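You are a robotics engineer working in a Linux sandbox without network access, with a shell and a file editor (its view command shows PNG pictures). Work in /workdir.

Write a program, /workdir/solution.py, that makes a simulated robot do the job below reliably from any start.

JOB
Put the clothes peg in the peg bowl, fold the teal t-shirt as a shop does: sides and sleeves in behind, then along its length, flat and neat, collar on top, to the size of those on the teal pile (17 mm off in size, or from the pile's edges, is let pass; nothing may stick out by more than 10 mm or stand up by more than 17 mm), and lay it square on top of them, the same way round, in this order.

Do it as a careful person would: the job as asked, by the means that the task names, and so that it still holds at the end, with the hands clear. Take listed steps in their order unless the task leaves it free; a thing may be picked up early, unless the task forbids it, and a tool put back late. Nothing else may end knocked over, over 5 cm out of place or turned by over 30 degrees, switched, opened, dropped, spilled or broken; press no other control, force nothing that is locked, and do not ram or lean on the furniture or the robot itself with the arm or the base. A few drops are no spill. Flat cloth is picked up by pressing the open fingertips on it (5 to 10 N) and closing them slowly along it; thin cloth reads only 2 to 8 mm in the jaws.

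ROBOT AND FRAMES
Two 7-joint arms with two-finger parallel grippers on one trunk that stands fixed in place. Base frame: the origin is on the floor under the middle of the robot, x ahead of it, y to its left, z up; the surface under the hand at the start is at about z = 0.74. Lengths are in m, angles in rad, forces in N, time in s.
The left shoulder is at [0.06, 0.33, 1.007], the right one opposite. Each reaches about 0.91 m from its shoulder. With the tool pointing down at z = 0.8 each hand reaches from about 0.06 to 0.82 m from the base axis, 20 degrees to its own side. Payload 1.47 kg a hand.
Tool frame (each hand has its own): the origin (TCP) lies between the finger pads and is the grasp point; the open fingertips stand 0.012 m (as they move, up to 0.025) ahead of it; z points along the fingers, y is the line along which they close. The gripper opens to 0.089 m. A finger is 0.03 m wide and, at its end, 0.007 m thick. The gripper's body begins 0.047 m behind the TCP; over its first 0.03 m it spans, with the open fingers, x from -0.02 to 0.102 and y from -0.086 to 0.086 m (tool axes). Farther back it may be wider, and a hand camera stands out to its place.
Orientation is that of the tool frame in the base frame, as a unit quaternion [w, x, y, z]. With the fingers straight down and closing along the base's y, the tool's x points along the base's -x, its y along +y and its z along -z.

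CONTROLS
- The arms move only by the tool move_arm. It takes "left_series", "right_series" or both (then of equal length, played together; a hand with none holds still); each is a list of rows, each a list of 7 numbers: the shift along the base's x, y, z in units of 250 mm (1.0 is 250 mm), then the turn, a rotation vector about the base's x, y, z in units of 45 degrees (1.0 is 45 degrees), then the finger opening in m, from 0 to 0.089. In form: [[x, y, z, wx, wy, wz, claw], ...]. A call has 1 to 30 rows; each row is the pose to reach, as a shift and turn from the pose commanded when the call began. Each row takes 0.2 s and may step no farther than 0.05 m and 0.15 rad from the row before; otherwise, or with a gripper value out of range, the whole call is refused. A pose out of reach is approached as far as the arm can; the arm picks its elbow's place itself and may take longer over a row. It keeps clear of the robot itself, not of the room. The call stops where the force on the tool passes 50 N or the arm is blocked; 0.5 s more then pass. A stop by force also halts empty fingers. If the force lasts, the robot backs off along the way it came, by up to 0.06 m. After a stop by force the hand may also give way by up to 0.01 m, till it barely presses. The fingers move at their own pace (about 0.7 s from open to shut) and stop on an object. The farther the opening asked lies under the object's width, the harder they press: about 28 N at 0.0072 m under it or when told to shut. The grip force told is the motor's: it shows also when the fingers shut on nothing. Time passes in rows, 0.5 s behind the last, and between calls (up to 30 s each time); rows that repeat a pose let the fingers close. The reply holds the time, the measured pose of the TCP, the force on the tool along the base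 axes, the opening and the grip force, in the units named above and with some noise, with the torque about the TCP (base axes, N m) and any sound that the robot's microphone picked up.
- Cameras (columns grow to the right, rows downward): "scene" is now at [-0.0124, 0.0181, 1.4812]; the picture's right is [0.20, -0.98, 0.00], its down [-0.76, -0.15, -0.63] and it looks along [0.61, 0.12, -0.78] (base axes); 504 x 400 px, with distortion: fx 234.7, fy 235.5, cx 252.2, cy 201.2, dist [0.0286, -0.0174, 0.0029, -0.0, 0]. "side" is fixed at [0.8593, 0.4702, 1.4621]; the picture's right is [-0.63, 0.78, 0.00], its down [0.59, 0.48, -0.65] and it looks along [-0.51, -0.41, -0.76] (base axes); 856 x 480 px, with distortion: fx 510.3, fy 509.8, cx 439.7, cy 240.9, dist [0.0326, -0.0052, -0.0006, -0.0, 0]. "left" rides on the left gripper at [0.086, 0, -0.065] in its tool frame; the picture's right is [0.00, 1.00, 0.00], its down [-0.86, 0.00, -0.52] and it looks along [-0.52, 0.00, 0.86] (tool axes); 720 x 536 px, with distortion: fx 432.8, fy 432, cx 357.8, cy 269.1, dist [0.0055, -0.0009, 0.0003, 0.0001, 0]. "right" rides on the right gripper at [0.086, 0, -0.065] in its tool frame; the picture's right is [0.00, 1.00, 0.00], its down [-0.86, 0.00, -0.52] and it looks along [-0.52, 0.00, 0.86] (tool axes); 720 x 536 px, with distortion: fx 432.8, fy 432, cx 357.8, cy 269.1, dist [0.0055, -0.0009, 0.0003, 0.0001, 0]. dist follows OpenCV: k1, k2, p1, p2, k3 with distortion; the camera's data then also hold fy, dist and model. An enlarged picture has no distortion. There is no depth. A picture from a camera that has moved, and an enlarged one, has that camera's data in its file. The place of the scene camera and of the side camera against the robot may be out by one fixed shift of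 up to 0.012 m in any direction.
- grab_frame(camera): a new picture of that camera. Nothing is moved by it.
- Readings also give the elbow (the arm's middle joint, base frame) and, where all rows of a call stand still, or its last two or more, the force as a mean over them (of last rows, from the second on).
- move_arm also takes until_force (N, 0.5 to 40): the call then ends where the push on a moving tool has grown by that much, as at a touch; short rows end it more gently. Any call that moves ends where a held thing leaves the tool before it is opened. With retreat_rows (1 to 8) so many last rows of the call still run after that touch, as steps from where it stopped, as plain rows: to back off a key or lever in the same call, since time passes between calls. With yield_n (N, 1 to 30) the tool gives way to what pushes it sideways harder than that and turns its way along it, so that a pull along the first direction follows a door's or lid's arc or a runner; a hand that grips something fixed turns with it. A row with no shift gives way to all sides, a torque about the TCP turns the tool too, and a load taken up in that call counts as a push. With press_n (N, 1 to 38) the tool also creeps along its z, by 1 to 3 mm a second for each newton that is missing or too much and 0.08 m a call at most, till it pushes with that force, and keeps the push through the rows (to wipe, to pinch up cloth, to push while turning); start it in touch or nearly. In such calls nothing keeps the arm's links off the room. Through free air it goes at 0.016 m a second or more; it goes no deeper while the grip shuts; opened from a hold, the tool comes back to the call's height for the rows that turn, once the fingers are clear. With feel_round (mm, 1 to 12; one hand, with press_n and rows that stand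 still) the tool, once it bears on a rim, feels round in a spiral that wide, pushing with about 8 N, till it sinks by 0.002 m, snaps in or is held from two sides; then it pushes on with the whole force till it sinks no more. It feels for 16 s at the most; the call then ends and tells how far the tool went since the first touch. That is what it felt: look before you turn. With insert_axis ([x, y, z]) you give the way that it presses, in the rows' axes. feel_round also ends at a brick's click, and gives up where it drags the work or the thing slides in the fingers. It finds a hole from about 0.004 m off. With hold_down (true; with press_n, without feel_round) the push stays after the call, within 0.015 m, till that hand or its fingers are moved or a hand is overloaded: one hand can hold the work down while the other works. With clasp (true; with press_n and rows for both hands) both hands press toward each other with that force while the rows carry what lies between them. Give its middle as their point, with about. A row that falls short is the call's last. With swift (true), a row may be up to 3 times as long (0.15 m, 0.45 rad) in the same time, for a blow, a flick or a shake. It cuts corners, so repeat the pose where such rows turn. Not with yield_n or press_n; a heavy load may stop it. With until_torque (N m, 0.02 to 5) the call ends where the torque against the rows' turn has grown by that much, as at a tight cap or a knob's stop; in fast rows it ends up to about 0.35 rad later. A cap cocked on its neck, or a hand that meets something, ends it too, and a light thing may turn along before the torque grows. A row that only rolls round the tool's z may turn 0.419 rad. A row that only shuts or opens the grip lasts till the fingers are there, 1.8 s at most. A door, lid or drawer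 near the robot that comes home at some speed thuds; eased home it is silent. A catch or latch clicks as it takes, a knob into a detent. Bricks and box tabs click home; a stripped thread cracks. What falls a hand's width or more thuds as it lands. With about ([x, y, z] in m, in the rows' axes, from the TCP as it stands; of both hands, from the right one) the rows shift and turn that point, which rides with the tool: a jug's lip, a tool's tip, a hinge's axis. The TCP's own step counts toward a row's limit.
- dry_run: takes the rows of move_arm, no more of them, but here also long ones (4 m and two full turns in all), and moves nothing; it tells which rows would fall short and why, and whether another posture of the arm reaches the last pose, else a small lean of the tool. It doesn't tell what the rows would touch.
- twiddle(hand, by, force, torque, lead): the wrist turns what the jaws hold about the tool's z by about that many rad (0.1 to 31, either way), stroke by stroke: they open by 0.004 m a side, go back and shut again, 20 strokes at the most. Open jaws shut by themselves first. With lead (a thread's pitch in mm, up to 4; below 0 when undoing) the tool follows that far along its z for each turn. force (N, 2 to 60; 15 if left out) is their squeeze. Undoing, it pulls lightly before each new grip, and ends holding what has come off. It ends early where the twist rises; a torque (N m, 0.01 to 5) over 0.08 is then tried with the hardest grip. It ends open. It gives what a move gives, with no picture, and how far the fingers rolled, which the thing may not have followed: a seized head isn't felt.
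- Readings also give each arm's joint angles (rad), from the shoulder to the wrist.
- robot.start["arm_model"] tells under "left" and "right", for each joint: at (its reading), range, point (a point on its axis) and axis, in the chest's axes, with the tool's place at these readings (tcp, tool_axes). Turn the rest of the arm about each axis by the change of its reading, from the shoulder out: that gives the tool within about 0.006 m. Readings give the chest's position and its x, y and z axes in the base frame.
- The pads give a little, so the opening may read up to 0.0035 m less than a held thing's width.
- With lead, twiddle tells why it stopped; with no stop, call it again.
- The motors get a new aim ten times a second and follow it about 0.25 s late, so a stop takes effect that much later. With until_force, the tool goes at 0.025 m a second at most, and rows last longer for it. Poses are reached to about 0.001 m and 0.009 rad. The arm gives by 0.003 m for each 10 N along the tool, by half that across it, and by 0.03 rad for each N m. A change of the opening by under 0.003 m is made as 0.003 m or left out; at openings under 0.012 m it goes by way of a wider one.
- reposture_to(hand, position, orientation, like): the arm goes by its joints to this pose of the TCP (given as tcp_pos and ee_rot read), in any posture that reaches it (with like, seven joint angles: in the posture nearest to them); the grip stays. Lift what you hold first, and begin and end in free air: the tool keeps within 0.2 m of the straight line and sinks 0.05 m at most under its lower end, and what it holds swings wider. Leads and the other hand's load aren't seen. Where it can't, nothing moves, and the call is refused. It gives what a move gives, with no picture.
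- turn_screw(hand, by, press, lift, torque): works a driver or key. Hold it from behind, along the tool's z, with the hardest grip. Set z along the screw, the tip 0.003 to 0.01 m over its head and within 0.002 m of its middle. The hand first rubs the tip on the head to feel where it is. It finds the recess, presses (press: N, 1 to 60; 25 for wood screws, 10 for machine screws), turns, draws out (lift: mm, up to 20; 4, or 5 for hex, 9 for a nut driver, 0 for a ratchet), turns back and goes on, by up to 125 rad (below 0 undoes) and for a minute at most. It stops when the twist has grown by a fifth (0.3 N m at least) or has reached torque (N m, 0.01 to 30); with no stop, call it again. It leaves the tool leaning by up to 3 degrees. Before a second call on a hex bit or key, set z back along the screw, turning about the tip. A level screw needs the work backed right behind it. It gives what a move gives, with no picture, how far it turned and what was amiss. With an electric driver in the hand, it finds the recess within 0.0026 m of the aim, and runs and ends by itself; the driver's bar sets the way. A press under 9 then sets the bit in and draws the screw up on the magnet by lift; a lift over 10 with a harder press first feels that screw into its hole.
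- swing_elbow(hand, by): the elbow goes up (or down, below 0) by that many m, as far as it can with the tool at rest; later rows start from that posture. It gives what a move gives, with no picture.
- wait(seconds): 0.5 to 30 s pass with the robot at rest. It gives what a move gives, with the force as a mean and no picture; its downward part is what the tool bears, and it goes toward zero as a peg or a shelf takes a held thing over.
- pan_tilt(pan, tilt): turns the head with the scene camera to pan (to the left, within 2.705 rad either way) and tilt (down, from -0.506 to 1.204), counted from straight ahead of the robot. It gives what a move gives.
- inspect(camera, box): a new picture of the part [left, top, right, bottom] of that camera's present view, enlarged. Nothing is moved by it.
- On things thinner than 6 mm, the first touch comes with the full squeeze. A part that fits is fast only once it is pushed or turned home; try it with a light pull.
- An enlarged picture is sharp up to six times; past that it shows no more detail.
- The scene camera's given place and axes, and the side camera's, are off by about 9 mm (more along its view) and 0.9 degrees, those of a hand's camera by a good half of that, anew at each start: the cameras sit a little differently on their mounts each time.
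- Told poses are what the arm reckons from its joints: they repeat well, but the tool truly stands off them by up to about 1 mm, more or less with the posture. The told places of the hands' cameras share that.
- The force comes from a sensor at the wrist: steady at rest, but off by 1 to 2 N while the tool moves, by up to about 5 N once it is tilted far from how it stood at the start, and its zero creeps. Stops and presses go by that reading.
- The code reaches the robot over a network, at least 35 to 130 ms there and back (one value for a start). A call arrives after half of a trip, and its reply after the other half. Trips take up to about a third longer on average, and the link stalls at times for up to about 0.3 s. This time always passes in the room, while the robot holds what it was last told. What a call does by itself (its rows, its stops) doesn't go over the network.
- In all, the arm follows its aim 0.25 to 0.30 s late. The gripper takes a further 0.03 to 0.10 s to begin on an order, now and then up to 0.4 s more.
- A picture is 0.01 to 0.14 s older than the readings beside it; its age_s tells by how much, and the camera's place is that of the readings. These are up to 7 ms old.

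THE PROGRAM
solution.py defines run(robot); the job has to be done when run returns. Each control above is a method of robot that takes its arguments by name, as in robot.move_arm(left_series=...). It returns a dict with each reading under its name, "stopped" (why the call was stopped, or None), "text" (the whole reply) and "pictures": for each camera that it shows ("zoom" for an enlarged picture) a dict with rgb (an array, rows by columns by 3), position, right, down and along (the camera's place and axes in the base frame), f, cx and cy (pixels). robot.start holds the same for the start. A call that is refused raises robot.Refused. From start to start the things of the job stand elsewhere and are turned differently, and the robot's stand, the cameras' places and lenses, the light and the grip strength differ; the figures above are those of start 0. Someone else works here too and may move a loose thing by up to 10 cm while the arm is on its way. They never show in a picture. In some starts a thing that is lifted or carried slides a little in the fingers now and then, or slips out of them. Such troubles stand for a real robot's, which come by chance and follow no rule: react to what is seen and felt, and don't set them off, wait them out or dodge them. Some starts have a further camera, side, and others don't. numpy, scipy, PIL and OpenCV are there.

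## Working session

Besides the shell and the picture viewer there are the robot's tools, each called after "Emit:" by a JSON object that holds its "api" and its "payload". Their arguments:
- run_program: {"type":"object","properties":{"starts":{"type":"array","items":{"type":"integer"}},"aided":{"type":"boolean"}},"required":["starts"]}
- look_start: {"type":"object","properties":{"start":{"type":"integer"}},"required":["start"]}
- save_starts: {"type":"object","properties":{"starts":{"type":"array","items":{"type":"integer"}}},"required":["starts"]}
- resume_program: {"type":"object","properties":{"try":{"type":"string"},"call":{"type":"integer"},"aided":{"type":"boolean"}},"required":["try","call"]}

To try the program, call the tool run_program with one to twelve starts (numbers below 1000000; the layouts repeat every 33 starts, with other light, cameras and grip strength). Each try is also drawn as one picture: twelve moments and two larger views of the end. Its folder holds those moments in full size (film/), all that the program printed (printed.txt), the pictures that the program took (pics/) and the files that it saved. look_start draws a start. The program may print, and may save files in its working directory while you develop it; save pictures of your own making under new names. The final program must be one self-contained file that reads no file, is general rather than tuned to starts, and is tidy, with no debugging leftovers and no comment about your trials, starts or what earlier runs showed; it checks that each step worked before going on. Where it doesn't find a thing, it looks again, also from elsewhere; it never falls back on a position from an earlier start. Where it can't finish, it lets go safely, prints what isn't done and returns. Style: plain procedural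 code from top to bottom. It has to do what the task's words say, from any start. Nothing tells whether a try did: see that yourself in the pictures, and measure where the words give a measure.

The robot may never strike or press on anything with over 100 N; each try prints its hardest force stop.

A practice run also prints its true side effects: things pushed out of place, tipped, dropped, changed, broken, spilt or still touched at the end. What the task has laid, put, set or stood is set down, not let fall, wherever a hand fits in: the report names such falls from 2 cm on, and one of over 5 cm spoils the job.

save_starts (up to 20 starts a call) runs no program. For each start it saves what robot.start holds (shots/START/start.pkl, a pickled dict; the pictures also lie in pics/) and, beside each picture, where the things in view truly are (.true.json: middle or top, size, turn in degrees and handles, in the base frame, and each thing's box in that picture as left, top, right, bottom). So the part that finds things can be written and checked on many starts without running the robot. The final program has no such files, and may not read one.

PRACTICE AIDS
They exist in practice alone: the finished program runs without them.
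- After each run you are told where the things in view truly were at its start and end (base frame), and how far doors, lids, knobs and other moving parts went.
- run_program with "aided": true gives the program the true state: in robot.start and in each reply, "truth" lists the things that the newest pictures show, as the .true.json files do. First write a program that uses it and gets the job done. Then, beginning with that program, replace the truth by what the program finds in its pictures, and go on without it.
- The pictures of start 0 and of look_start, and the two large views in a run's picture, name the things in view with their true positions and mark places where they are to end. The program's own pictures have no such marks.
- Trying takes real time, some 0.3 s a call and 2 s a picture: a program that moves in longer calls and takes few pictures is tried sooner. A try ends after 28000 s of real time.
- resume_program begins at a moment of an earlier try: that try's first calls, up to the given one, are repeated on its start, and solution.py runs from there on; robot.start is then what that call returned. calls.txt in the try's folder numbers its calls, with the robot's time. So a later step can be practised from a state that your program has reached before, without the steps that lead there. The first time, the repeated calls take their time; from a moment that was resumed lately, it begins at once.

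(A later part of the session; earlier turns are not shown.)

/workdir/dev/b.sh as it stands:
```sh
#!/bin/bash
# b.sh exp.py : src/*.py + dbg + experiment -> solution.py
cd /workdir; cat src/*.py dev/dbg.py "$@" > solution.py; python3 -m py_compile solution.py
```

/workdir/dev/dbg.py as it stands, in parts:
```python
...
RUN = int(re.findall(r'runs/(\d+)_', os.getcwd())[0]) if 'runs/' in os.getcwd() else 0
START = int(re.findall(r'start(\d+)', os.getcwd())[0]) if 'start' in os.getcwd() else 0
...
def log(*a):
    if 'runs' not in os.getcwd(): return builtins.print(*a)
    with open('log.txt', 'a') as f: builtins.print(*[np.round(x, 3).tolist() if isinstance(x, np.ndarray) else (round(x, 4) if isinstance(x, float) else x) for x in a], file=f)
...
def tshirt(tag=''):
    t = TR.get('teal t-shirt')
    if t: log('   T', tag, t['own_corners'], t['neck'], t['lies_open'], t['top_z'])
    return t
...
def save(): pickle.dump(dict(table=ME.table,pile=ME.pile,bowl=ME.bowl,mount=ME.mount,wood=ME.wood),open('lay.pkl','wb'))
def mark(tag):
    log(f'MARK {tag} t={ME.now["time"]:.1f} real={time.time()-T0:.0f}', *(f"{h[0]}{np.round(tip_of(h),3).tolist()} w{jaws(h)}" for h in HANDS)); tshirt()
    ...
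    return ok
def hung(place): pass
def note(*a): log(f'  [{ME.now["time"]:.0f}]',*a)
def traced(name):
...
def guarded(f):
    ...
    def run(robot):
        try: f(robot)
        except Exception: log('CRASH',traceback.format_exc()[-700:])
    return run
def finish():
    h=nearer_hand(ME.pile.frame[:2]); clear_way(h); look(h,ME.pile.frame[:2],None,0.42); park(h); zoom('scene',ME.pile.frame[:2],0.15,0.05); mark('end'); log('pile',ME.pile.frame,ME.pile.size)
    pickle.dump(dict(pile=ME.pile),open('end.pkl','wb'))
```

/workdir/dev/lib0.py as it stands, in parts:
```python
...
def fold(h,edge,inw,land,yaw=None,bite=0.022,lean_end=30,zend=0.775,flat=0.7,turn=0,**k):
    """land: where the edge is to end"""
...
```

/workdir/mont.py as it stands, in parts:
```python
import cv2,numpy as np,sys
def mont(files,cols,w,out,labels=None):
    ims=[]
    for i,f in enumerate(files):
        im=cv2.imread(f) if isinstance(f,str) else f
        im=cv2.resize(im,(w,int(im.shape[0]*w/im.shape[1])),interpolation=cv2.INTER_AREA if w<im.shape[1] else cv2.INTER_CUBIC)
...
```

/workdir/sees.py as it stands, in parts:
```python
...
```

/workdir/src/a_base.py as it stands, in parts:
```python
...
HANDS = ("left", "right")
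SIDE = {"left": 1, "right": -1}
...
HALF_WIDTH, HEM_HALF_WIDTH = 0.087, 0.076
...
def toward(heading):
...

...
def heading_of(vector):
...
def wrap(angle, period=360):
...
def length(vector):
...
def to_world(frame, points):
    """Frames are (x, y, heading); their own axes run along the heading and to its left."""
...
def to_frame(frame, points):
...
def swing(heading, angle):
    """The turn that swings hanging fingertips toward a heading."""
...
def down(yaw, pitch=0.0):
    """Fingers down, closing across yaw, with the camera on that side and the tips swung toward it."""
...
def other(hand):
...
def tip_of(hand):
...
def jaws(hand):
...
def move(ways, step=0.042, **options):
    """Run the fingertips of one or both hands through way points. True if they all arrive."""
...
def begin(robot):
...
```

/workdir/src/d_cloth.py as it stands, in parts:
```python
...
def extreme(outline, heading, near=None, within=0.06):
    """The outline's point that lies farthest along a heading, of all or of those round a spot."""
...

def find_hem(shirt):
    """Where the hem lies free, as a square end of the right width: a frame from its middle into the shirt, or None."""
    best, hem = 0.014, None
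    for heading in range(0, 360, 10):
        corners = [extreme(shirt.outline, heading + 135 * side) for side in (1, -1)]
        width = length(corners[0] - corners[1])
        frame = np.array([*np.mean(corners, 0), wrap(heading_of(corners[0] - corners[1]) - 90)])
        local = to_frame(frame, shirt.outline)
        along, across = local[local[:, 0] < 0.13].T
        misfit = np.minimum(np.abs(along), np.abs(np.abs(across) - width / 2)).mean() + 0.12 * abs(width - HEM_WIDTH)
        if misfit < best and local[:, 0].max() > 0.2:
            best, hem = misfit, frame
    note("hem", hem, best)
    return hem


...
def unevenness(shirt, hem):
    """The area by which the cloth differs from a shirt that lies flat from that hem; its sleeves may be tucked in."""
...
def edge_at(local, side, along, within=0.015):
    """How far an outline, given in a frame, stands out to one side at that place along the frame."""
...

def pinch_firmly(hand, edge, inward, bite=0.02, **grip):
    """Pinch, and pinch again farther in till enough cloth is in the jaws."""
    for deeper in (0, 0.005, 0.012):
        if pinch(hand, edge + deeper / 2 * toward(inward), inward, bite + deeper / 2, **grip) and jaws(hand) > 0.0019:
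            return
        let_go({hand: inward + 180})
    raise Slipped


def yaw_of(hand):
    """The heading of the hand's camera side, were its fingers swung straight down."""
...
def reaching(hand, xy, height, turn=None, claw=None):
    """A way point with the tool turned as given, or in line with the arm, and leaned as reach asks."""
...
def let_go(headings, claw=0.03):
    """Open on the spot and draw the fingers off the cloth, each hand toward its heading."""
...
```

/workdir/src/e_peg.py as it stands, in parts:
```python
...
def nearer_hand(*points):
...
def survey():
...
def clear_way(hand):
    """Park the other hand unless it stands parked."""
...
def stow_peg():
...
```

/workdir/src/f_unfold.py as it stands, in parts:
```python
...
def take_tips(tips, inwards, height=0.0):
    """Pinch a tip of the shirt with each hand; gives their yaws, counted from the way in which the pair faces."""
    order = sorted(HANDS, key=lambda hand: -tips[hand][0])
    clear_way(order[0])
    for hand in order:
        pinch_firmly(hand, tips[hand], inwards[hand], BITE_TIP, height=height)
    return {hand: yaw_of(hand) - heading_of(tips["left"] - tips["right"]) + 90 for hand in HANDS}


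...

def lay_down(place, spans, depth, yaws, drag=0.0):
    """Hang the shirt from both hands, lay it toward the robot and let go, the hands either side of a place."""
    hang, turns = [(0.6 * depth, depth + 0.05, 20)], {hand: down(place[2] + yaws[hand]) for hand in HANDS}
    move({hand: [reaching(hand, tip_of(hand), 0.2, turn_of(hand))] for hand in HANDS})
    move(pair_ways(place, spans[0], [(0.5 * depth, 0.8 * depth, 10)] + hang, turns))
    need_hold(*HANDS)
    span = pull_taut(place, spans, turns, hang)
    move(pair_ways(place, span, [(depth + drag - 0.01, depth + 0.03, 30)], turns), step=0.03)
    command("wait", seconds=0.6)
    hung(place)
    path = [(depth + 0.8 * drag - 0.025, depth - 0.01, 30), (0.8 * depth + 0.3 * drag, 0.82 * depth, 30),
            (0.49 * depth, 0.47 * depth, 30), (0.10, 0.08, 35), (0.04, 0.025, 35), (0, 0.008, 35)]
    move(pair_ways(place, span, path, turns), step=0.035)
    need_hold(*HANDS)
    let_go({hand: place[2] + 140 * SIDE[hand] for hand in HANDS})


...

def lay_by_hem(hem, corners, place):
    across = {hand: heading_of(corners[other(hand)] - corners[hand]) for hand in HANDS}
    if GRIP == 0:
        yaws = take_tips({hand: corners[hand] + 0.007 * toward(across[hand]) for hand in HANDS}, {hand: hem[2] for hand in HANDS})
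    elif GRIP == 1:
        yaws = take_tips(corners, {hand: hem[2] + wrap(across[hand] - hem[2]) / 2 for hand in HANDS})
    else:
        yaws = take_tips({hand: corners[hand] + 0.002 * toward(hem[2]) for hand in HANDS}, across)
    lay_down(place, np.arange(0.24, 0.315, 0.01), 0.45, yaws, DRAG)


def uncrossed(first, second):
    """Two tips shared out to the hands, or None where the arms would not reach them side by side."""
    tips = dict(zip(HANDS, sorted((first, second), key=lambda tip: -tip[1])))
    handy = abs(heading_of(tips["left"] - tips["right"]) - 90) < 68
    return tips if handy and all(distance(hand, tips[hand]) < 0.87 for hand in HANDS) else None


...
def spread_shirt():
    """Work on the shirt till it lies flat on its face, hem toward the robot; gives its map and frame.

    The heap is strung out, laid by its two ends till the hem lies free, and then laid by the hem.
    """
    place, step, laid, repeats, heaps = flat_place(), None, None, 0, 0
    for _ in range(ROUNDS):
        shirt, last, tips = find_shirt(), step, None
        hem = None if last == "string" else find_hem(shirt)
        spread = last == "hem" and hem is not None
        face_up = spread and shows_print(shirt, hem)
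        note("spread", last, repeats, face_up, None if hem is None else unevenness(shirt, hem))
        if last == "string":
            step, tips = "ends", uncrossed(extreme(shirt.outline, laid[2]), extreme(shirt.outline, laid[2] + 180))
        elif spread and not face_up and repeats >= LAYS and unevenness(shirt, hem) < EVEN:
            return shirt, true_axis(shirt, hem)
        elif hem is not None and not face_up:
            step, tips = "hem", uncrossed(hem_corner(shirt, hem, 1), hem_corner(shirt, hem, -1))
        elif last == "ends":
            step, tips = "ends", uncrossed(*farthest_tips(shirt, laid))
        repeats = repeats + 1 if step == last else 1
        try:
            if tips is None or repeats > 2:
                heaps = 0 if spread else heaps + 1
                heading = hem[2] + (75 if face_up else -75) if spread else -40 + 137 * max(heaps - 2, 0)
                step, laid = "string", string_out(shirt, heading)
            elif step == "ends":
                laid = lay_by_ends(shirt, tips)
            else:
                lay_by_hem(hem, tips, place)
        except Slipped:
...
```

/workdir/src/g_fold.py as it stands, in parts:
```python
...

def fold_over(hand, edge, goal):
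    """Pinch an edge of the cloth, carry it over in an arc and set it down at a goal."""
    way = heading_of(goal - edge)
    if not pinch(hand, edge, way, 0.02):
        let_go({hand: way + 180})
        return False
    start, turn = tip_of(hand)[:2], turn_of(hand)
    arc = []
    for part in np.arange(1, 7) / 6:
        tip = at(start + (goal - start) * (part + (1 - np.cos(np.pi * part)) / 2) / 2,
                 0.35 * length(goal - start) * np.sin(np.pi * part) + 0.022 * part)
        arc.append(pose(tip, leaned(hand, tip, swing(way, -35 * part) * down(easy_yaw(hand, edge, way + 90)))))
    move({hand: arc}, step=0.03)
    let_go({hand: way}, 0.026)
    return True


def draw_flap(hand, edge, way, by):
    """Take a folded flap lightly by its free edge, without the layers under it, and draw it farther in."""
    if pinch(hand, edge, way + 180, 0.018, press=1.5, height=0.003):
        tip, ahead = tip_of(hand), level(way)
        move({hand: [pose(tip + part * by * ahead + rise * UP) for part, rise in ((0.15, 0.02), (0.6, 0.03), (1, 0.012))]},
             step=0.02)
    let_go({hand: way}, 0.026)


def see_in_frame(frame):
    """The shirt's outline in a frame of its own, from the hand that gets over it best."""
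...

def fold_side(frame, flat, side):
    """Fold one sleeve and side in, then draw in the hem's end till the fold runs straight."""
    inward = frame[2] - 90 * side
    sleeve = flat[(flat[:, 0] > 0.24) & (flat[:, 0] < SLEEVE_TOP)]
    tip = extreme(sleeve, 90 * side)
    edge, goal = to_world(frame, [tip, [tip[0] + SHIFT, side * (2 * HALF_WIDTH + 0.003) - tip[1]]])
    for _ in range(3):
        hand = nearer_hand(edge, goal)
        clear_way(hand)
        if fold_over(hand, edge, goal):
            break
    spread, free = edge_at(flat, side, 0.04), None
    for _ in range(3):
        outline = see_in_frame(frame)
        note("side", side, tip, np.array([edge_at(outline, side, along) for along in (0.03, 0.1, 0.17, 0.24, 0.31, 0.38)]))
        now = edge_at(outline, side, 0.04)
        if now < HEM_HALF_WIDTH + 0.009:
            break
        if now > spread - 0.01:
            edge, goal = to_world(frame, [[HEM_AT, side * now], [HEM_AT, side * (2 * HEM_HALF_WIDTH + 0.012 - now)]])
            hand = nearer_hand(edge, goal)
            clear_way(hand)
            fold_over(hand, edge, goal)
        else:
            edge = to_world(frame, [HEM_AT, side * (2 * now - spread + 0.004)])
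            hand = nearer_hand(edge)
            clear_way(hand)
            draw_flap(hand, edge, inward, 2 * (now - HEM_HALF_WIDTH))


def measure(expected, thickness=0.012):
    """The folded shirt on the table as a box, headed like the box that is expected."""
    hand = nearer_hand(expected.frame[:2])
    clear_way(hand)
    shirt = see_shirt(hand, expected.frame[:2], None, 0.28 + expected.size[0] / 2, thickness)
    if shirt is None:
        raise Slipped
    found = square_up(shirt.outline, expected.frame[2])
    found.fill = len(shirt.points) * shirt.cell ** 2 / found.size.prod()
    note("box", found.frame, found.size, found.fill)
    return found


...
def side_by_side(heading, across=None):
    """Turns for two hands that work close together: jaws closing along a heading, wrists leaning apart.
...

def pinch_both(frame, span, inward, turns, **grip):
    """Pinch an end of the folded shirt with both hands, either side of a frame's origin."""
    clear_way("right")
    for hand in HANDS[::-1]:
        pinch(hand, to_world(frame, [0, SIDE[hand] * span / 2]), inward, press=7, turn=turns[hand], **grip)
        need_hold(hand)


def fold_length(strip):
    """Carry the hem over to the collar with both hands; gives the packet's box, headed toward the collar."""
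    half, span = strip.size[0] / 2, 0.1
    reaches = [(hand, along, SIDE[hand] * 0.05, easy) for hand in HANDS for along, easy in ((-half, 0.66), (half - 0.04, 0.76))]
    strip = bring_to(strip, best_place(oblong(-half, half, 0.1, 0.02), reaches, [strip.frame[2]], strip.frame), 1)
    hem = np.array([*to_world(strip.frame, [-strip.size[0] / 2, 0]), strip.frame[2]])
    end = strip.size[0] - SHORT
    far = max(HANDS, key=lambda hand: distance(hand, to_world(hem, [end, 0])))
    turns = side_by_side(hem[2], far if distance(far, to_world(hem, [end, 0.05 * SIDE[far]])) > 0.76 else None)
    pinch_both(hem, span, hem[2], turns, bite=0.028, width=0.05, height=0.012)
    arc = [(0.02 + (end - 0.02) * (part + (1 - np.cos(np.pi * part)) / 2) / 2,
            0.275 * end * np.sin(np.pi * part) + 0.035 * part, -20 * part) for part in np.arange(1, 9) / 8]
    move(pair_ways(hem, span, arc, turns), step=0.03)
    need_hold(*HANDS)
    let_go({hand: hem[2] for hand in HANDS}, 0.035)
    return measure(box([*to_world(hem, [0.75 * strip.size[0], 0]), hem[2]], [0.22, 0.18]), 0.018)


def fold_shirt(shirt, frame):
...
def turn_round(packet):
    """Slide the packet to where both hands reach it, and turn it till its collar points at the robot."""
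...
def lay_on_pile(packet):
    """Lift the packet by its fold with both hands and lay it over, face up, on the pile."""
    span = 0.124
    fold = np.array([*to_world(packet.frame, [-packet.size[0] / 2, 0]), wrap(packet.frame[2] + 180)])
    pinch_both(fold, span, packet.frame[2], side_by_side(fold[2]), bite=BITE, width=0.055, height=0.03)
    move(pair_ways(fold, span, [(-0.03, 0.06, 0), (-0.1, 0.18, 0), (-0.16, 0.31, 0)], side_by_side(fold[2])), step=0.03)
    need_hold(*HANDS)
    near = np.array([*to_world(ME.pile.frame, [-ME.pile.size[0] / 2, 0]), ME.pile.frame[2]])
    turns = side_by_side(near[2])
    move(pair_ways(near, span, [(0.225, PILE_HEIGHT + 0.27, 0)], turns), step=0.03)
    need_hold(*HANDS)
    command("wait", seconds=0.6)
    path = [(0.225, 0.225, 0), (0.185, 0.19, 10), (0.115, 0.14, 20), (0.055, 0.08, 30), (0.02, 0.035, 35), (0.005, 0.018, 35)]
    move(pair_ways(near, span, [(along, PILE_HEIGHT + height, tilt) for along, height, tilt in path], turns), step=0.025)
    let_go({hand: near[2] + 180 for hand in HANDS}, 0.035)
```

Emit:
{"api": "run_program", "payload": {"starts": [4,37,70,0,33,66,17,50,83,13,46,79], "aided": true}}

```text
start 4: the program ran to its end; ended at 412 s after 241 calls; force stops 0; side effects: none; picture: runs/050_start4/film.png
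truly, at the start (base frame, m): clothes peg middle [0.471, 0.173, 0.746], turned -159.0 degrees; peg bowl middle [0.399, -0.182, 0.763], turned -86.0 degrees; teal t-shirt middle [0.593, 0.288, 0.766], its own corners (two of the hem, then the upper outer ends) [[0.611, 0.282, 0.741], [0.574, 0.338, 0.741], [0.551, 0.373, 0.745], [0.662, 0.217, 0.741]], the middle of its top edge [0.587, 0.402, 0.741], 24% lying open; folded teal t-shirt middle [0.628, -0.036, 0.771], turned -83.0 degrees; folded teal t-shirt middle [0.64, -0.027, 0.75], turned -86.0 degrees
truly, at the end (base frame, m): clothes peg middle [0.396, -0.178, 0.752], turned 124.0 degrees; peg bowl middle [0.399, -0.182, 0.763], turned -86.0 degrees; teal t-shirt middle [0.6, 0.334, 0.745], its own corners (two of the hem, then the upper outer ends) [[0.345, 0.259, 0.753], [0.444, 0.556, 0.748], [0.788, 0.502, 0.747], [0.629, 0.091, 0.751]], the middle of its top edge [0.794, 0.268, 0.742], 93% lying open; folded teal t-shirt middle [0.628, -0.036, 0.771], turned -83.0 degrees

start 37: the program ran to its end; ended at 276 s after 161 calls; force stops 0; side effects: none; picture: runs/050_start37/film.png
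truly, at the start (base frame, m): clothes peg middle [0.471, 0.173, 0.746], turned -159.0 degrees; peg bowl middle [0.399, -0.182, 0.763], turned -86.0 degrees; teal t-shirt middle [0.593, 0.288, 0.766], its own corners (two of the hem, then the upper outer ends) [[0.611, 0.282, 0.741], [0.574, 0.338, 0.741], [0.551, 0.373, 0.745], [0.662, 0.217, 0.741]], the middle of its top edge [0.587, 0.402, 0.741], 24% lying open; folded teal t-shirt middle [0.628, -0.036, 0.771], turned -83.0 degrees; folded teal t-shirt middle [0.64, -0.027, 0.75], turned -86.0 degrees
truly, at the end (base frame, m): clothes peg middle [0.395, -0.177, 0.752], turned 123.0 degrees; peg bowl middle [0.399, -0.182, 0.763], turned -86.0 degrees; teal t-shirt middle [0.587, 0.333, 0.745], its own corners (two of the hem, then the upper outer ends) [[0.324, 0.257, 0.75], [0.427, 0.54, 0.752], [0.721, 0.458, 0.741], [0.608, 0.132, 0.741]], the middle of its top edge [0.78, 0.27, 0.744], 93% lying open

start 70: the program ran to its end; ended at 283 s after 163 calls; force stops 0; side effects: none; picture: runs/050_start70/film.png
truly, at the start (base frame, m): clothes peg middle [0.471, 0.173, 0.746], turned -159.0 degrees; peg bowl middle [0.399, -0.183, 0.763], turned -86.0 degrees; teal t-shirt middle [0.593, 0.287, 0.766], its own corners (two of the hem, then the upper outer ends) [[0.611, 0.281, 0.741], [0.574, 0.337, 0.741], [0.551, 0.372, 0.745], [0.662, 0.217, 0.741]], the middle of its top edge [0.587, 0.402, 0.741], 24% lying open; folded teal t-shirt middle [0.628, -0.036, 0.771], turned -83.0 degrees; folded teal t-shirt middle [0.64, -0.027, 0.75], turned -86.0 degrees
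truly, at the end (base frame, m): clothes peg middle [0.398, -0.18, 0.752], turned 124.0 degrees; peg bowl middle [0.399, -0.183, 0.763], turned -86.0 degrees; teal t-shirt middle [0.571, 0.321, 0.745], its own corners (two of the hem, then the upper outer ends) [[0.349, 0.247, 0.759], [0.455, 0.538, 0.762], [0.72, 0.459, 0.741], [0.577, 0.126, 0.741]], the middle of its top edge [0.754, 0.247, 0.742], 88% lying open

start 0: the program ran to its end; ended at 318 s after 186 calls; force stops 0; side effects: none; picture: runs/050_start0/film.png
truly, at the start (base frame, m): clothes peg middle [0.443, 0.144, 0.746], turned 89.0 degrees; peg bowl middle [0.478, -0.068, 0.763], turned 86.0 degrees; teal t-shirt middle [0.709, 0.25, 0.766], its own corners (two of the hem, then the upper outer ends) [[0.725, 0.241, 0.741], [0.7, 0.303, 0.741], [0.684, 0.342, 0.745], [0.763, 0.167, 0.741]], the middle of its top edge [0.726, 0.364, 0.741], 24% lying open; folded teal t-shirt middle [0.713, -0.104, 0.771], turned -70.0 degrees; folded teal t-shirt middle [0.721, -0.095, 0.75], turned -72.0 degrees
truly, at the end (base frame, m): clothes peg middle [0.476, -0.065, 0.752], turned 136.0 degrees; peg bowl middle [0.478, -0.068, 0.763], turned 86.0 degrees; teal t-shirt middle [0.653, 0.259, 0.744], its own corners (two of the hem, then the upper outer ends) [[0.4, 0.146, 0.743], [0.5, 0.424, 0.757], [0.822, 0.382, 0.754], [0.719, 0.06, 0.741]], the middle of its top edge [0.849, 0.221, 0.742], 93% lying open

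start 33: the program ran to its end; ended at 344 s after 198 calls; force stops 0; side effects: none; picture: runs/050_start33/film.png
truly, at the start (base frame, m): clothes peg middle [0.443, 0.144, 0.746], turned 89.0 degrees; peg bowl middle [0.478, -0.068, 0.763], turned 86.0 degrees; teal t-shirt middle [0.709, 0.25, 0.766], its own corners (two of the hem, then the upper outer ends) [[0.725, 0.241, 0.741], [0.7, 0.303, 0.741], [0.684, 0.342, 0.745], [0.763, 0.168, 0.741]], the middle of its top edge [0.726, 0.364, 0.741], 24% lying open; folded teal t-shirt middle [0.713, -0.103, 0.771], turned -70.0 degrees; folded teal t-shirt middle [0.721, -0.094, 0.75], turned -72.0 degrees
truly, at the end (base frame, m): clothes peg middle [0.477, -0.066, 0.752], turned 137.0 degrees; peg bowl middle [0.478, -0.068, 0.763], turned 86.0 degrees; teal t-shirt middle [0.673, 0.24, 0.744], its own corners (two of the hem, then the upper outer ends) [[0.417, 0.143, 0.756], [0.489, 0.439, 0.756], [0.806, 0.367, 0.741], [0.746, 0.017, 0.763]], the middle of its top edge [0.871, 0.193, 0.742], 94% lying open

start 66: the program ran to its end; ended at 363 s after 207 calls; force stops 0; side effects: none; picture: runs/050_start66/film.png
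truly, at the start (base frame, m): clothes peg middle [0.443, 0.144, 0.746], turned 89.0 degrees; peg bowl middle [0.478, -0.068, 0.763], turned 86.0 degrees; teal t-shirt middle [0.709, 0.25, 0.766], its own corners (two of the hem, then the upper outer ends) [[0.725, 0.241, 0.741], [0.7, 0.303, 0.741], [0.684, 0.342, 0.745], [0.763, 0.167, 0.741]], the middle of its top edge [0.726, 0.364, 0.741], 24% lying open
truly, at the end (base frame, m): clothes peg middle [0.475, -0.063, 0.752], turned 136.0 degrees; peg bowl middle [0.478, -0.068, 0.763], turned 86.0 degrees; teal t-shirt middle [0.514, 0.297, 0.746], its own corners (two of the hem, then the upper outer ends) [[0.514, 0.559, 0.746], [0.643, 0.288, 0.761], [0.394, 0.046, 0.741], [0.676, 0.413, 0.741]], the middle of its top edge [0.582, 0.169, 0.742], 58% lying open; folded teal t-shirt middle [0.713, -0.104, 0.771], turned -70.0 degrees; folded teal t-shirt middle [0.721, -0.095, 0.75], turned -72.0 degrees

start 17: the program ran to its end; ended at 397 s after 231 calls; force stops 0; side effects: none; picture: runs/050_start17/film.png
truly, at the start (base frame, m): clothes peg middle [0.338, 0.175, 0.746], turned -139.0 degrees; peg bowl middle [0.344, -0.081, 0.763], turned -94.0 degrees; teal t-shirt middle [0.571, 0.261, 0.766], its own corners (two of the hem, then the upper outer ends) [[0.587, 0.251, 0.741], [0.565, 0.314, 0.741], [0.551, 0.354, 0.745], [0.62, 0.175, 0.741]], the middle of its top edge [0.594, 0.373, 0.741], 23% lying open; folded teal t-shirt middle [0.625, -0.022, 0.771], turned -103.0 degrees; folded teal t-shirt middle [0.634, -0.023, 0.75], turned -106.0 degrees
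truly, at the end (base frame, m): clothes peg middle [0.34, -0.084, 0.752], turned -138.0 degrees; peg bowl middle [0.344, -0.081, 0.763], turned -94.0 degrees; teal t-shirt middle [0.582, 0.352, 0.744], its own corners (two of the hem, then the upper outer ends) [[0.314, 0.292, 0.755], [0.448, 0.577, 0.744], [0.735, 0.468, 0.741], [0.58, 0.16, 0.741]], the middle of its top edge [0.767, 0.27, 0.742], 95% lying open

start 50: the program ran to its end; ended at 277 s after 162 calls; force stops 0; side effects: none; picture: runs/050_start50/film.png
truly, at the start (base frame, m): clothes peg middle [0.338, 0.175, 0.746], turned -139.0 degrees; peg bowl middle [0.344, -0.081, 0.763], turned -94.0 degrees; teal t-shirt middle [0.571, 0.261, 0.766], its own corners (two of the hem, then the upper outer ends) [[0.587, 0.251, 0.741], [0.565, 0.314, 0.741], [0.551, 0.354, 0.745], [0.62, 0.175, 0.741]], the middle of its top edge [0.594, 0.373, 0.741], 23% lying open; folded teal t-shirt middle [0.625, -0.022, 0.771], turned -103.0 degrees; folded teal t-shirt middle [0.634, -0.023, 0.75], turned -106.0 degrees
truly, at the end (base frame, m): clothes peg middle [0.342, -0.082, 0.752], turned -139.0 degrees; peg bowl middle [0.344, -0.081, 0.763], turned -94.0 degrees; teal t-shirt middle [0.585, 0.357, 0.745], its own corners (two of the hem, then the upper outer ends) [[0.31, 0.311, 0.746], [0.449, 0.585, 0.751], [0.736, 0.466, 0.741], [0.584, 0.163, 0.741]], the middle of its top edge [0.768, 0.274, 0.742], 94% lying open; tool pack middle [0.41, -0.875, 0.752], turned -2.0 degrees

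start 83: the program ran to its end; ended at 286 s after 168 calls; force stops 0; side effects: none; picture: runs/050_start83/film.png
truly, at the start (base frame, m): clothes peg middle [0.338, 0.175, 0.746], turned -139.0 degrees; peg bowl middle [0.344, -0.081, 0.763], turned -94.0 degrees; teal t-shirt middle [0.571, 0.261, 0.766], its own corners (two of the hem, then the upper outer ends) [[0.587, 0.251, 0.741], [0.565, 0.314, 0.741], [0.551, 0.354, 0.745], [0.62, 0.175, 0.741]], the middle of its top edge [0.594, 0.373, 0.741], 23% lying open; folded teal t-shirt middle [0.625, -0.022, 0.771], turned -103.0 degrees; folded teal t-shirt middle [0.634, -0.023, 0.75], turned -106.0 degrees
truly, at the end (base frame, m): clothes peg middle [0.343, -0.079, 0.752], turned -138.0 degrees; peg bowl middle [0.344, -0.081, 0.763], turned -94.0 degrees; teal t-shirt middle [0.574, 0.369, 0.745], its own corners (two of the hem, then the upper outer ends) [[0.342, 0.294, 0.762], [0.478, 0.563, 0.764], [0.698, 0.51, 0.741], [0.582, 0.122, 0.745]], the middle of its top edge [0.76, 0.299, 0.742], 87% lying open; tool pack middle [0.41, -0.875, 0.752], turned -2.0 degrees

start 13: the program ran to its end; ended at 333 s after 197 calls; force stops 0; side effects: none; picture: runs/050_start13/film.png
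truly, at the start (base frame, m): clothes peg middle [0.406, 0.039, 0.746], turned -83.0 degrees; peg bowl middle [0.34, -0.184, 0.763], turned 71.0 degrees; teal t-shirt middle [0.569, 0.187, 0.766], its own corners (two of the hem, then the upper outer ends) [[0.584, 0.176, 0.741], [0.566, 0.24, 0.741], [0.554, 0.281, 0.745], [0.614, 0.099, 0.741]], the middle of its top edge [0.598, 0.298, 0.741], 23% lying open; folded teal t-shirt middle [0.595, -0.239, 0.771], turned -79.0 degrees; folded teal t-shirt middle [0.606, -0.226, 0.75], turned -82.0 degrees
truly, at the end (base frame, m): clothes peg middle [0.339, -0.183, 0.752], turned -61.0 degrees; peg bowl middle [0.34, -0.184, 0.763], turned 71.0 degrees; teal t-shirt middle [0.567, 0.162, 0.745], its own corners (two of the hem, then the upper outer ends) [[0.312, 0.068, 0.758], [0.384, 0.35, 0.749], [0.681, 0.307, 0.741], [0.585, -0.037, 0.741]], the middle of its top edge [0.765, 0.113, 0.745], 92% lying open

start 46: the program ran to its end; ended at 406 s after 236 calls; force stops 0; side effects: none; picture: runs/050_start46/film.png
truly, at the start (base frame, m): clothes peg middle [0.406, 0.039, 0.746], turned -83.0 degrees; peg bowl middle [0.34, -0.184, 0.763], turned 71.0 degrees; teal t-shirt middle [0.569, 0.187, 0.766], its own corners (two of the hem, then the upper outer ends) [[0.584, 0.176, 0.741], [0.566, 0.24, 0.741], [0.554, 0.28, 0.745], [0.614, 0.099, 0.741]], the middle of its top edge [0.598, 0.298, 0.741], 23% lying open; folded teal t-shirt middle [0.595, -0.239, 0.771], turned -79.0 degrees; folded teal t-shirt middle [0.606, -0.227, 0.75], turned -82.0 degrees
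truly, at the end (base frame, m): clothes peg middle [0.343, -0.186, 0.752], turned -61.0 degrees; peg bowl middle [0.34, -0.184, 0.763], turned 71.0 degrees; teal t-shirt middle [0.554, 0.147, 0.745], its own corners (two of the hem, then the upper outer ends) [[0.314, 0.044, 0.744], [0.387, 0.335, 0.751], [0.717, 0.315, 0.756], [0.61, -0.095, 0.747]], the middle of its top edge [0.751, 0.102, 0.742], 93% lying open

start 79: the program ran to its end; ended at 307 s after 181 calls; force stops 0; side effects: none; picture: runs/050_start79/film.png
truly, at the start (base frame, m): clothes peg middle [0.406, 0.039, 0.746], turned -83.0 degrees; peg bowl middle [0.34, -0.184, 0.763], turned 71.0 degrees; teal t-shirt middle [0.569, 0.187, 0.766], its own corners (two of the hem, then the upper outer ends) [[0.584, 0.176, 0.741], [0.566, 0.24, 0.741], [0.554, 0.28, 0.745], [0.614, 0.099, 0.741]], the middle of its top edge [0.598, 0.298, 0.741], 23% lying open; folded teal t-shirt middle [0.595, -0.239, 0.771], turned -79.0 degrees; folded teal t-shirt middle [0.606, -0.227, 0.75], turned -82.0 degrees
truly, at the end (base frame, m): clothes peg middle [0.341, -0.184, 0.752], turned -61.0 degrees; peg bowl middle [0.34, -0.184, 0.763], turned 71.0 degrees; teal t-shirt middle [0.544, 0.147, 0.746], its own corners (two of the hem, then the upper outer ends) [[0.326, 0.062, 0.768], [0.402, 0.324, 0.766], [0.669, 0.279, 0.741], [0.593, -0.095, 0.749]], the middle of its top edge [0.736, 0.097, 0.745], 86% lying open
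```

```bash
cd /workdir; cat > lg.sh <<'E'
#!/bin/bash
# lg.sh run : one line per start of the spreading log
for d in $(ls -d runs/$1_start* | sort -t t -k3 -n); do echo -n "${d#*start}: "; grep -E "spread |!!|SLIP|CRASH|pull_taut|REFUS" $d/log.txt | sed -E 's/pull_taut t=[0-9.]* real=[0-9]*/sp/; s/^ *\[[0-9]+\] spread //; s/ False//; s/ None$//; s/SLIPPED in ([a-z_]*).*w([0-9.]+) r.*w([0-9.]+)/SLIP \1 \2 \3/; s/^\[[0-9]+s sim ([0-9]+)[.0-9]*\] !! (.{45}).*/!!\1 \2/' | cut -c1-70 | tr '\n' ';' | cut -c1-600; echo; done
E
chmod +x lg.sh; ./lg.sh 050; python3 sees.py 050 280 6 "-2:"
```

```text
0: None 0;string 1;sp 0.46;ends 1;sp 0.46;ends 2 0.0298;sp 0.305;hem 1 0.0032;sp 0.305;hem 2 0.0001;

4: None 0;string 1;sp 0.46;ends 1;sp 0.46;ends 2;string 3;sp 0.52;ends 1;sp 0.49;ends 2 0.0302;sp 0.305;CRASH Traceback (most recent call last):;    raise Unfinished("the shirt could not be spread flat");<run_path>.Unfinished: the shirt could not be spread flat;

13: None 0;string 1;sp 0.46;ends 1;sp 0.475;ends 2 0.0279;sp 0.285;hem 1 0.0021;sp 0.295;hem 2 0.0;

17: None 0;string 1;sp 0.43;ends 1 0.0229;string 1;sp 0.505;ends 1;sp 0.46;ends 2 0.031;sp 0.295;hem 1 0.0002;sp 0.305;CRASH Traceback (most recent call last):;    raise Unfinished("the shirt could not be spread flat");<run_path>.Unfinished: the shirt could not be spread flat;

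33: None 0;string 1;sp 0.46;ends 1;sp 0.46;ends 2 0.027;sp 0.305;hem 1 0.0;sp 0.305;hem 2 0.0;

37: None 0;string 1;sp 0.46;ends 1 0.0334;sp 0.295;hem 1 0.0036;sp 0.305;hem 2 0.0;

46: None 0;string 1;sp 0.46;ends 1;sp 0.46;ends 2;string 3;sp 0.49;ends 1;sp 0.475;ends 2 0.0285;sp 0.295;CRASH Traceback (most recent call last):;    raise Unfinished("the shirt could not be spread flat");<run_path>.Unfinished: the shirt could not be spread flat;

50: REFUSED reposture_to it found no way there; nothing moved;REFUSED reposture_to it found no way there; nothing moved;None 0;string 1;sp 0.445;ends 1 0.0298;sp 0.285;hem 1 0.0;sp 0.305;hem 2 0.0;

66: None 0;string 1;sp 0.445;ends 1 0.0326;sp 0.285;hem 1 0.0405;string 2;sp 0.46;ends 1 0.0513;string 1;sp 0.49;CRASH Traceback (most recent call last):;    raise Unfinished("the shirt could not be spread flat");<run_path>.Unfinished: the shirt could not be spread flat;

70: None 0;string 1;sp 0.46;ends 1 0.0255;REFUSED reposture_to it found no way there; nothing moved;sp 0.305;hem 1 0.0043;sp 0.305;hem 2 0.0037;

79: None 0;string 1;sp 0.445;ends 1;sp 0.475;ends 2 0.03;sp 0.275;hem 1 0.0089;sp 0.275;hem 2 0.0076;

83: None 0;string 1;sp 0.475;ends 1 0.022;sp 0.295;hem 1 0.005;sp 0.305;hem 2 0.004;
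```

View /workdir/v/a.png

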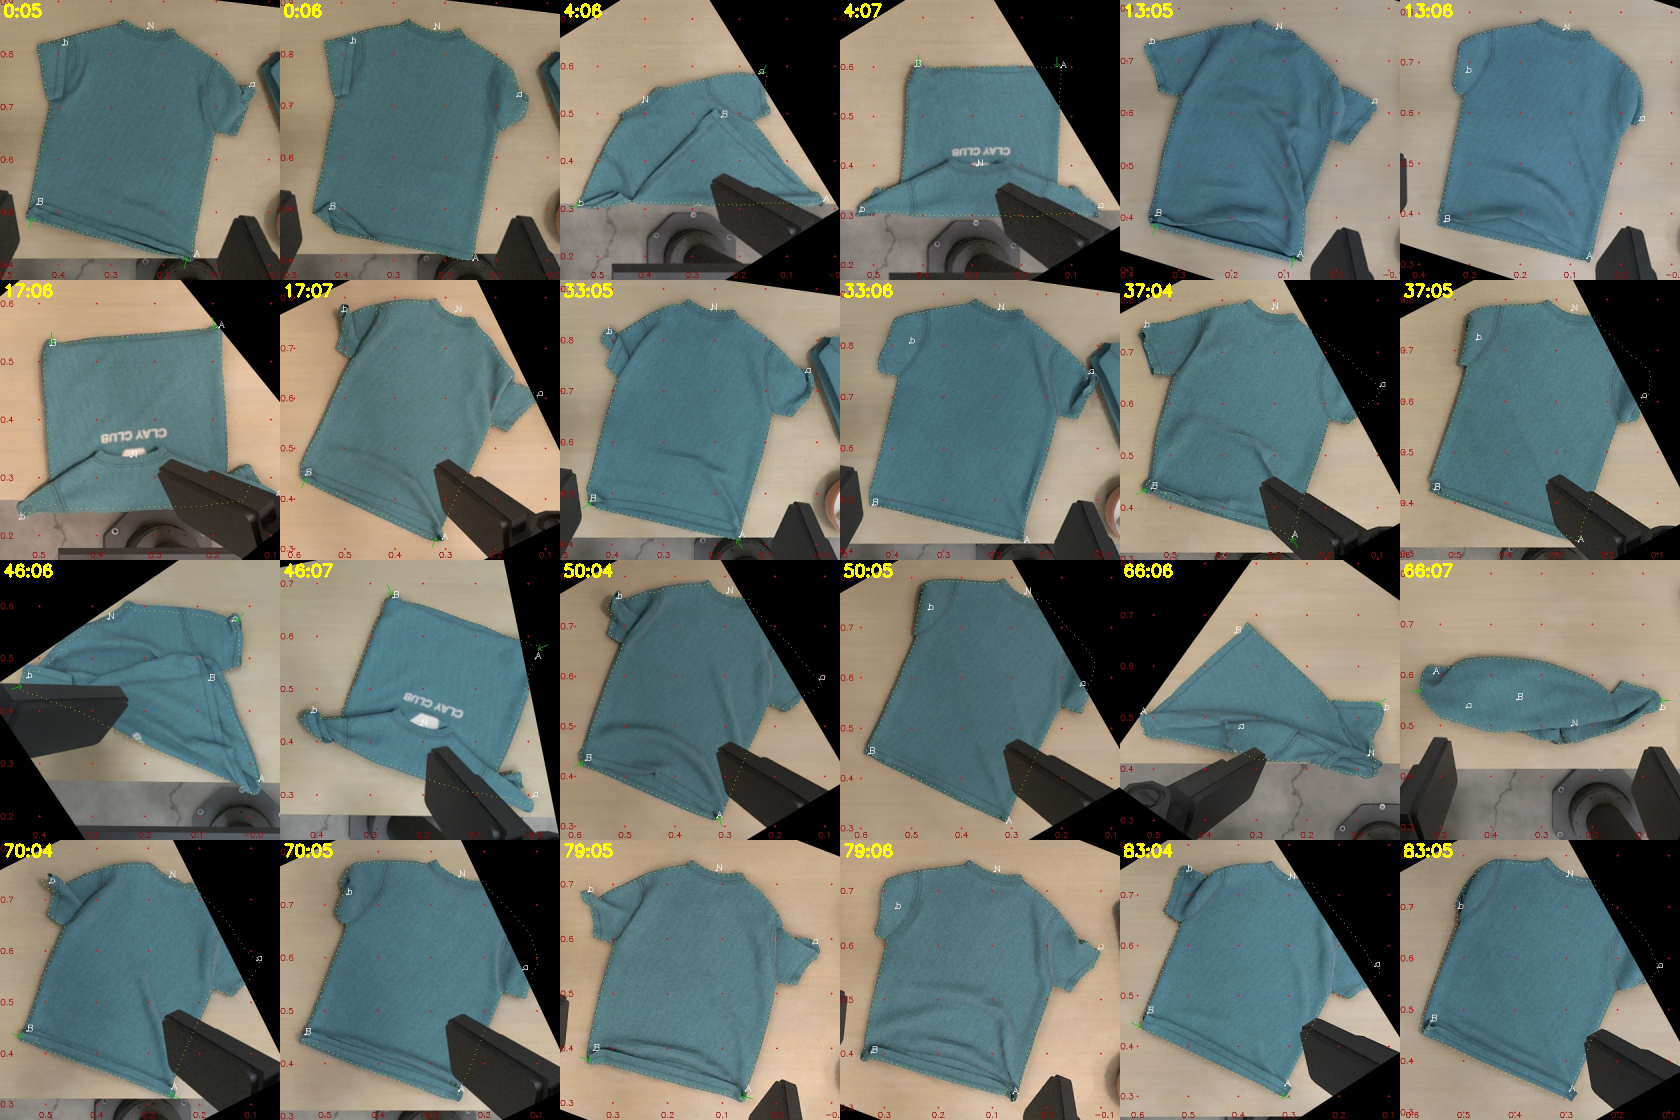

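```bash
cd /workdir
python3 sees.py 050 300 4 "1:5" 4,46,17,66; grep -A3 -B3 REFUSED runs/050_start70/log.txt | cut -c1-150 | head -12
```

```text
  [167] hem [0.612, 0.27, 175.914] 0.0054
  [167] spread ends 1 False 0.0255
  pinch l [0.621, 0.42] -94 -> [0.621, 0.405, 0.743] F 4.7 w 0.0024
REFUSED reposture_to it found no way there; nothing moved
  pinch r [0.599, 0.12] 86 -> [0.6, 0.136, 0.743] F 4.7 w 0.0031
pull_taut t=197.4 real=679 0.305
lay_by_hem t=209.6 real=752 
```

View /workdir/v/a.png

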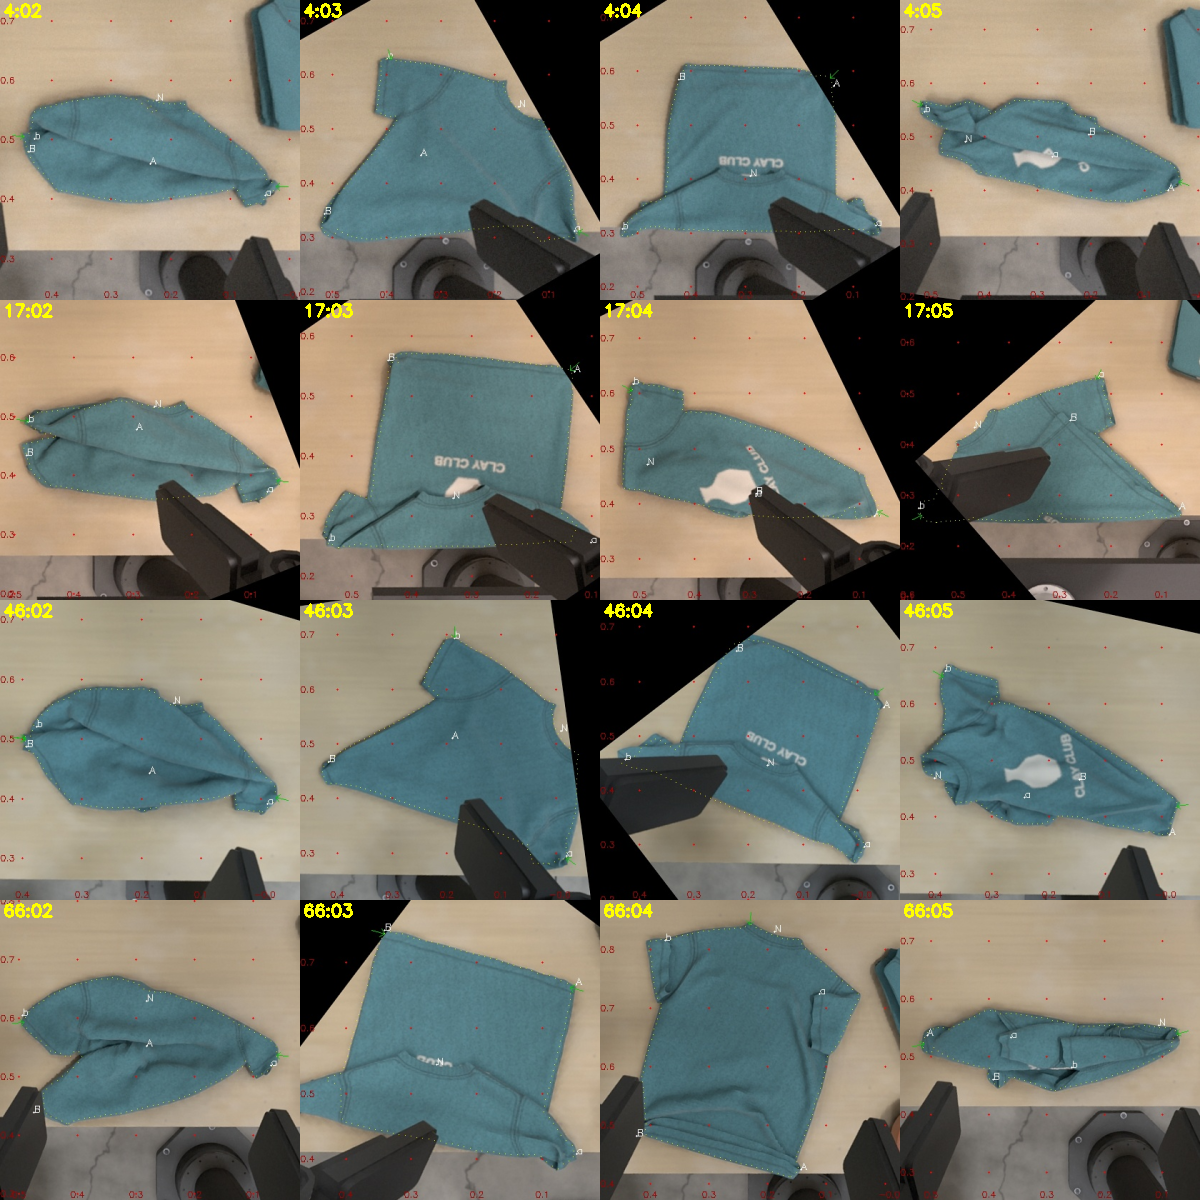

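```bash
cd /workdir; python3 - <<'E'
p='src/d_cloth.py'; s=open(p).read()
s=s.replace('''def find_hem(shirt):
    """Where the hem lies free, as a square end of the right width: a frame from its middle into the shirt, or None."""
    best, hem = 0.014, None
    for heading in range(0, 360, 10):
''','''def find_hem(shirt, expected):
    """A free hem, as a square end of the right width: a frame from its middle into the shirt, or None."""
    best, hem = 0.022, None
    for heading in expected + np.arange(-20, 21, 10):
''')
s=s.replace("if misfit < best and local[:, 0].max() > 0.2:","if misfit < best and abs(wrap(frame[2] - expected)) < 30:")
s=s.replace('''def pinch_firmly(hand, edge, inward, bite=0.02, **grip):''','''def pinch_firmly(hand, edge, inward, bite=0.018, least=0.0019, **grip):''').replace("jaws(hand) > 0.0019","jaws(hand) > least")
open(p,'w').write(s)

p='src/f_unfold.py'; s=open(p).read()
s=s.replace("inwards[hand], BITE_TIP, height=height","inwards[hand], height=height")
i=s.index('def lay_by_hem'); j=s.index('def uncrossed')
s=s[:i]+'''def lay_by_hem(hem, corners, place):
    slants = {hand: wrap(heading_of(corners[other(hand)] - corners[hand]) - hem[2]) / 2 for hand in HANDS}
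    yaws = take_tips(corners, {hand: hem[2] + slants[hand] for hand in HANDS})
    lay_down(place, np.arange(0.255, 0.315, 0.01), 0.45, yaws)


'''+s[j:]
s=s.replace("depth, yaws, drag=0.0)","depth, yaws)").replace("depth + drag - 0.01","depth - 0.01").replace("depth + 0.8 * drag - 0.025","depth - 0.025").replace("0.8 * depth + 0.3 * drag","0.8 * depth").replace("    hung(place)\n","")
s=s.replace('''        hem = None if last == "string" else find_hem(shirt)
''','''        hem = find_hem(shirt, place[2] if last == "hem" else laid[2] + 180) if last in ("hem", "ends") else None
''')
s=s.replace("tips is None or repeats > 2","tips is None or repeats > 3").replace("repeats >= LAYS and unevenness(shirt, hem) < EVEN","repeats > 1 and unevenness(shirt, hem) < 0.002")
open(p,'w').write(s)

p='src/g_fold.py'; s=open(p).read()
i=s.index('def fold_over'); j=s.index('def draw_flap')
s=s[:i]+'''def fold_over(frame, side, edge, goal):
    """Pinch an edge of the cloth, carry it over in an arc and set it down at a goal; both are given in the frame."""
    edge, goal = to_world(frame, [edge, goal])
    hand, way = nearer_hand(edge, goal), frame[2] - 90 * side
    clear_way(hand)
    pinch_firmly(hand, edge, way, 0.02, 0.0014)
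    start, turn = tip_of(hand)[:2], down(yaw_of(hand))
    goal = goal - toward(way) * np.clip((start - edge) @ toward(way) - 0.017, -0.01, 0.02)
    parts = np.arange(1, 7) / 6
    arc = [reaching(hand, start + (goal - start) * (part + (1 - np.cos(np.pi * part)) / 2) / 2,
                    ARC * length(goal - start) * np.sin(np.pi * part) + 0.022 * part, swing(way, -35 * part) * turn)
           for part in parts]
    move({hand: arc}, step=0.03)
    let_go({hand: way}, 0.026)


'''+s[j:]
i=s.index('def fold_side'); j=s.index('def measure')
s=s[:i]+'''def fold_side(frame, flat, side):
    """Fold one side in by the corner of its hem, and then by its sleeve."""
    corner = np.array([0.012, side * edge_at(flat, side, 0.025)])
    tip = extreme(flat[(flat[:, 0] > 0.27) & (flat[:, 0] < 0.335)], 90 * side)
    corner_goal = [corner[0] + HEM_SHIFT, side * (2 * HEM_HALF_WIDTH + 0.012) - corner[1]]
    tip_goal = [tip[0] + SHIFT, side * (2 * HALF_WIDTH + 0.003) - tip[1]]
    if HEM_FIRST:
        fold_over(frame, side, corner, corner_goal)
        outline = see_in_frame(frame)
        tip = extreme(outline[np.abs(outline[:, 0] - tip[0]) < 0.012], 90 * side)
        fold_over(frame, side, tip, tip_goal)
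    else:
        fold_over(frame, side, tip, tip_goal)
        outline = see_in_frame(frame)
        corner = extreme(outline[outline[:, 0] < 0.12], 100 * side)
        if side * corner[1] > 0.115:
            fold_over(frame, side, corner + [0.008, 0], corner_goal)
    outline = see_in_frame(frame)
    note("side", side, tip, np.array([edge_at(outline, side, along) for along in (0.03, 0.1, 0.17, 0.24, 0.31, 0.38)]))


'''+s[j:]
s=s.replace('''    note("box", found.frame''','''    found.outline = shirt.outline
    note("box", found.frame''')
i=s.index('def pinch_both'); j=s.index('def fold_length')
s=s[:i]+'''def pinch_both(folded, end, span, turns, **grip):
    """Pinch the folded shirt with both hands, either side of a frame that stands at one of its ends."""
    clear_way("right")
    local = to_frame(end, folded.outline)
    for hand in HANDS[::-1]:
        across = SIDE[hand] * span / 2
        edge = local[(np.abs(local[:, 1] - across) < 0.015) & (np.abs(local[:, 0]) < 0.1), 0]
        pinch_firmly(hand, to_world(end, [np.median(edge), across]), folded.frame[2], press=7, turn=turns[hand], **grip)


'''+s[j:]
s=s.replace("pinch_both(hem, span, hem[2], turns, bite=0.028, width=0.05, height=0.012)","pinch_both(strip, hem, span, turns, bite=0.028, least=0.0028, width=0.05, height=0.012)")
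s=s.replace("pinch_both(fold, span, packet.frame[2], side_by_side(fold[2]), bite=BITE, width=0.055, height=0.03)","pinch_both(packet, fold, span, side_by_side(fold[2]), bite=BITE, least=0.0028, width=0.055, height=0.03)")
open(p,'w').write(s)
E
cat > dev/x7.py <<'E'
V=START//33
ROUNDS=9; HEM_FIRST=V%3!=2; ARC=(0.35,0.45,0.35)[V%3]; HEM_SHIFT=(0,-0.008,0)[V%3]; SHIFT=(0.0,0.012,0.006)[V%3]; SHORT=(-0.012,0.0,-0.006)[V%3]; BITE=(0.032,0.024,0.028)[V%3]
@guarded
def run(robot):
    begin(robot); survey(); stow_peg(); save(); mark('peg')
    shirt,frame=spread_shirt(); tshirt()
    packet=turn_round(fold_shirt(shirt,frame)); tshirt()
    lay_on_pile(packet); finish()
E
sed -i "s/traceback.format_exc()\[-700:\]/' | '.join(l.strip() for l in traceback.format_exc().split(chr(10)) if 'File' in l or l[:1] not in ' T')[-500:].replace('File \"\/','')/" dev/dbg.py; grep -n CRASH dev/dbg.py; dev/b.sh dev/x7.py
```

```text
86:        except Exception: log('CRASH',' | '.join(l.strip() for l in traceback.format_exc().split(chr(10)) if 'File' in l or l[:1] not in ' T')[-500:].replace('File "/',''))
```

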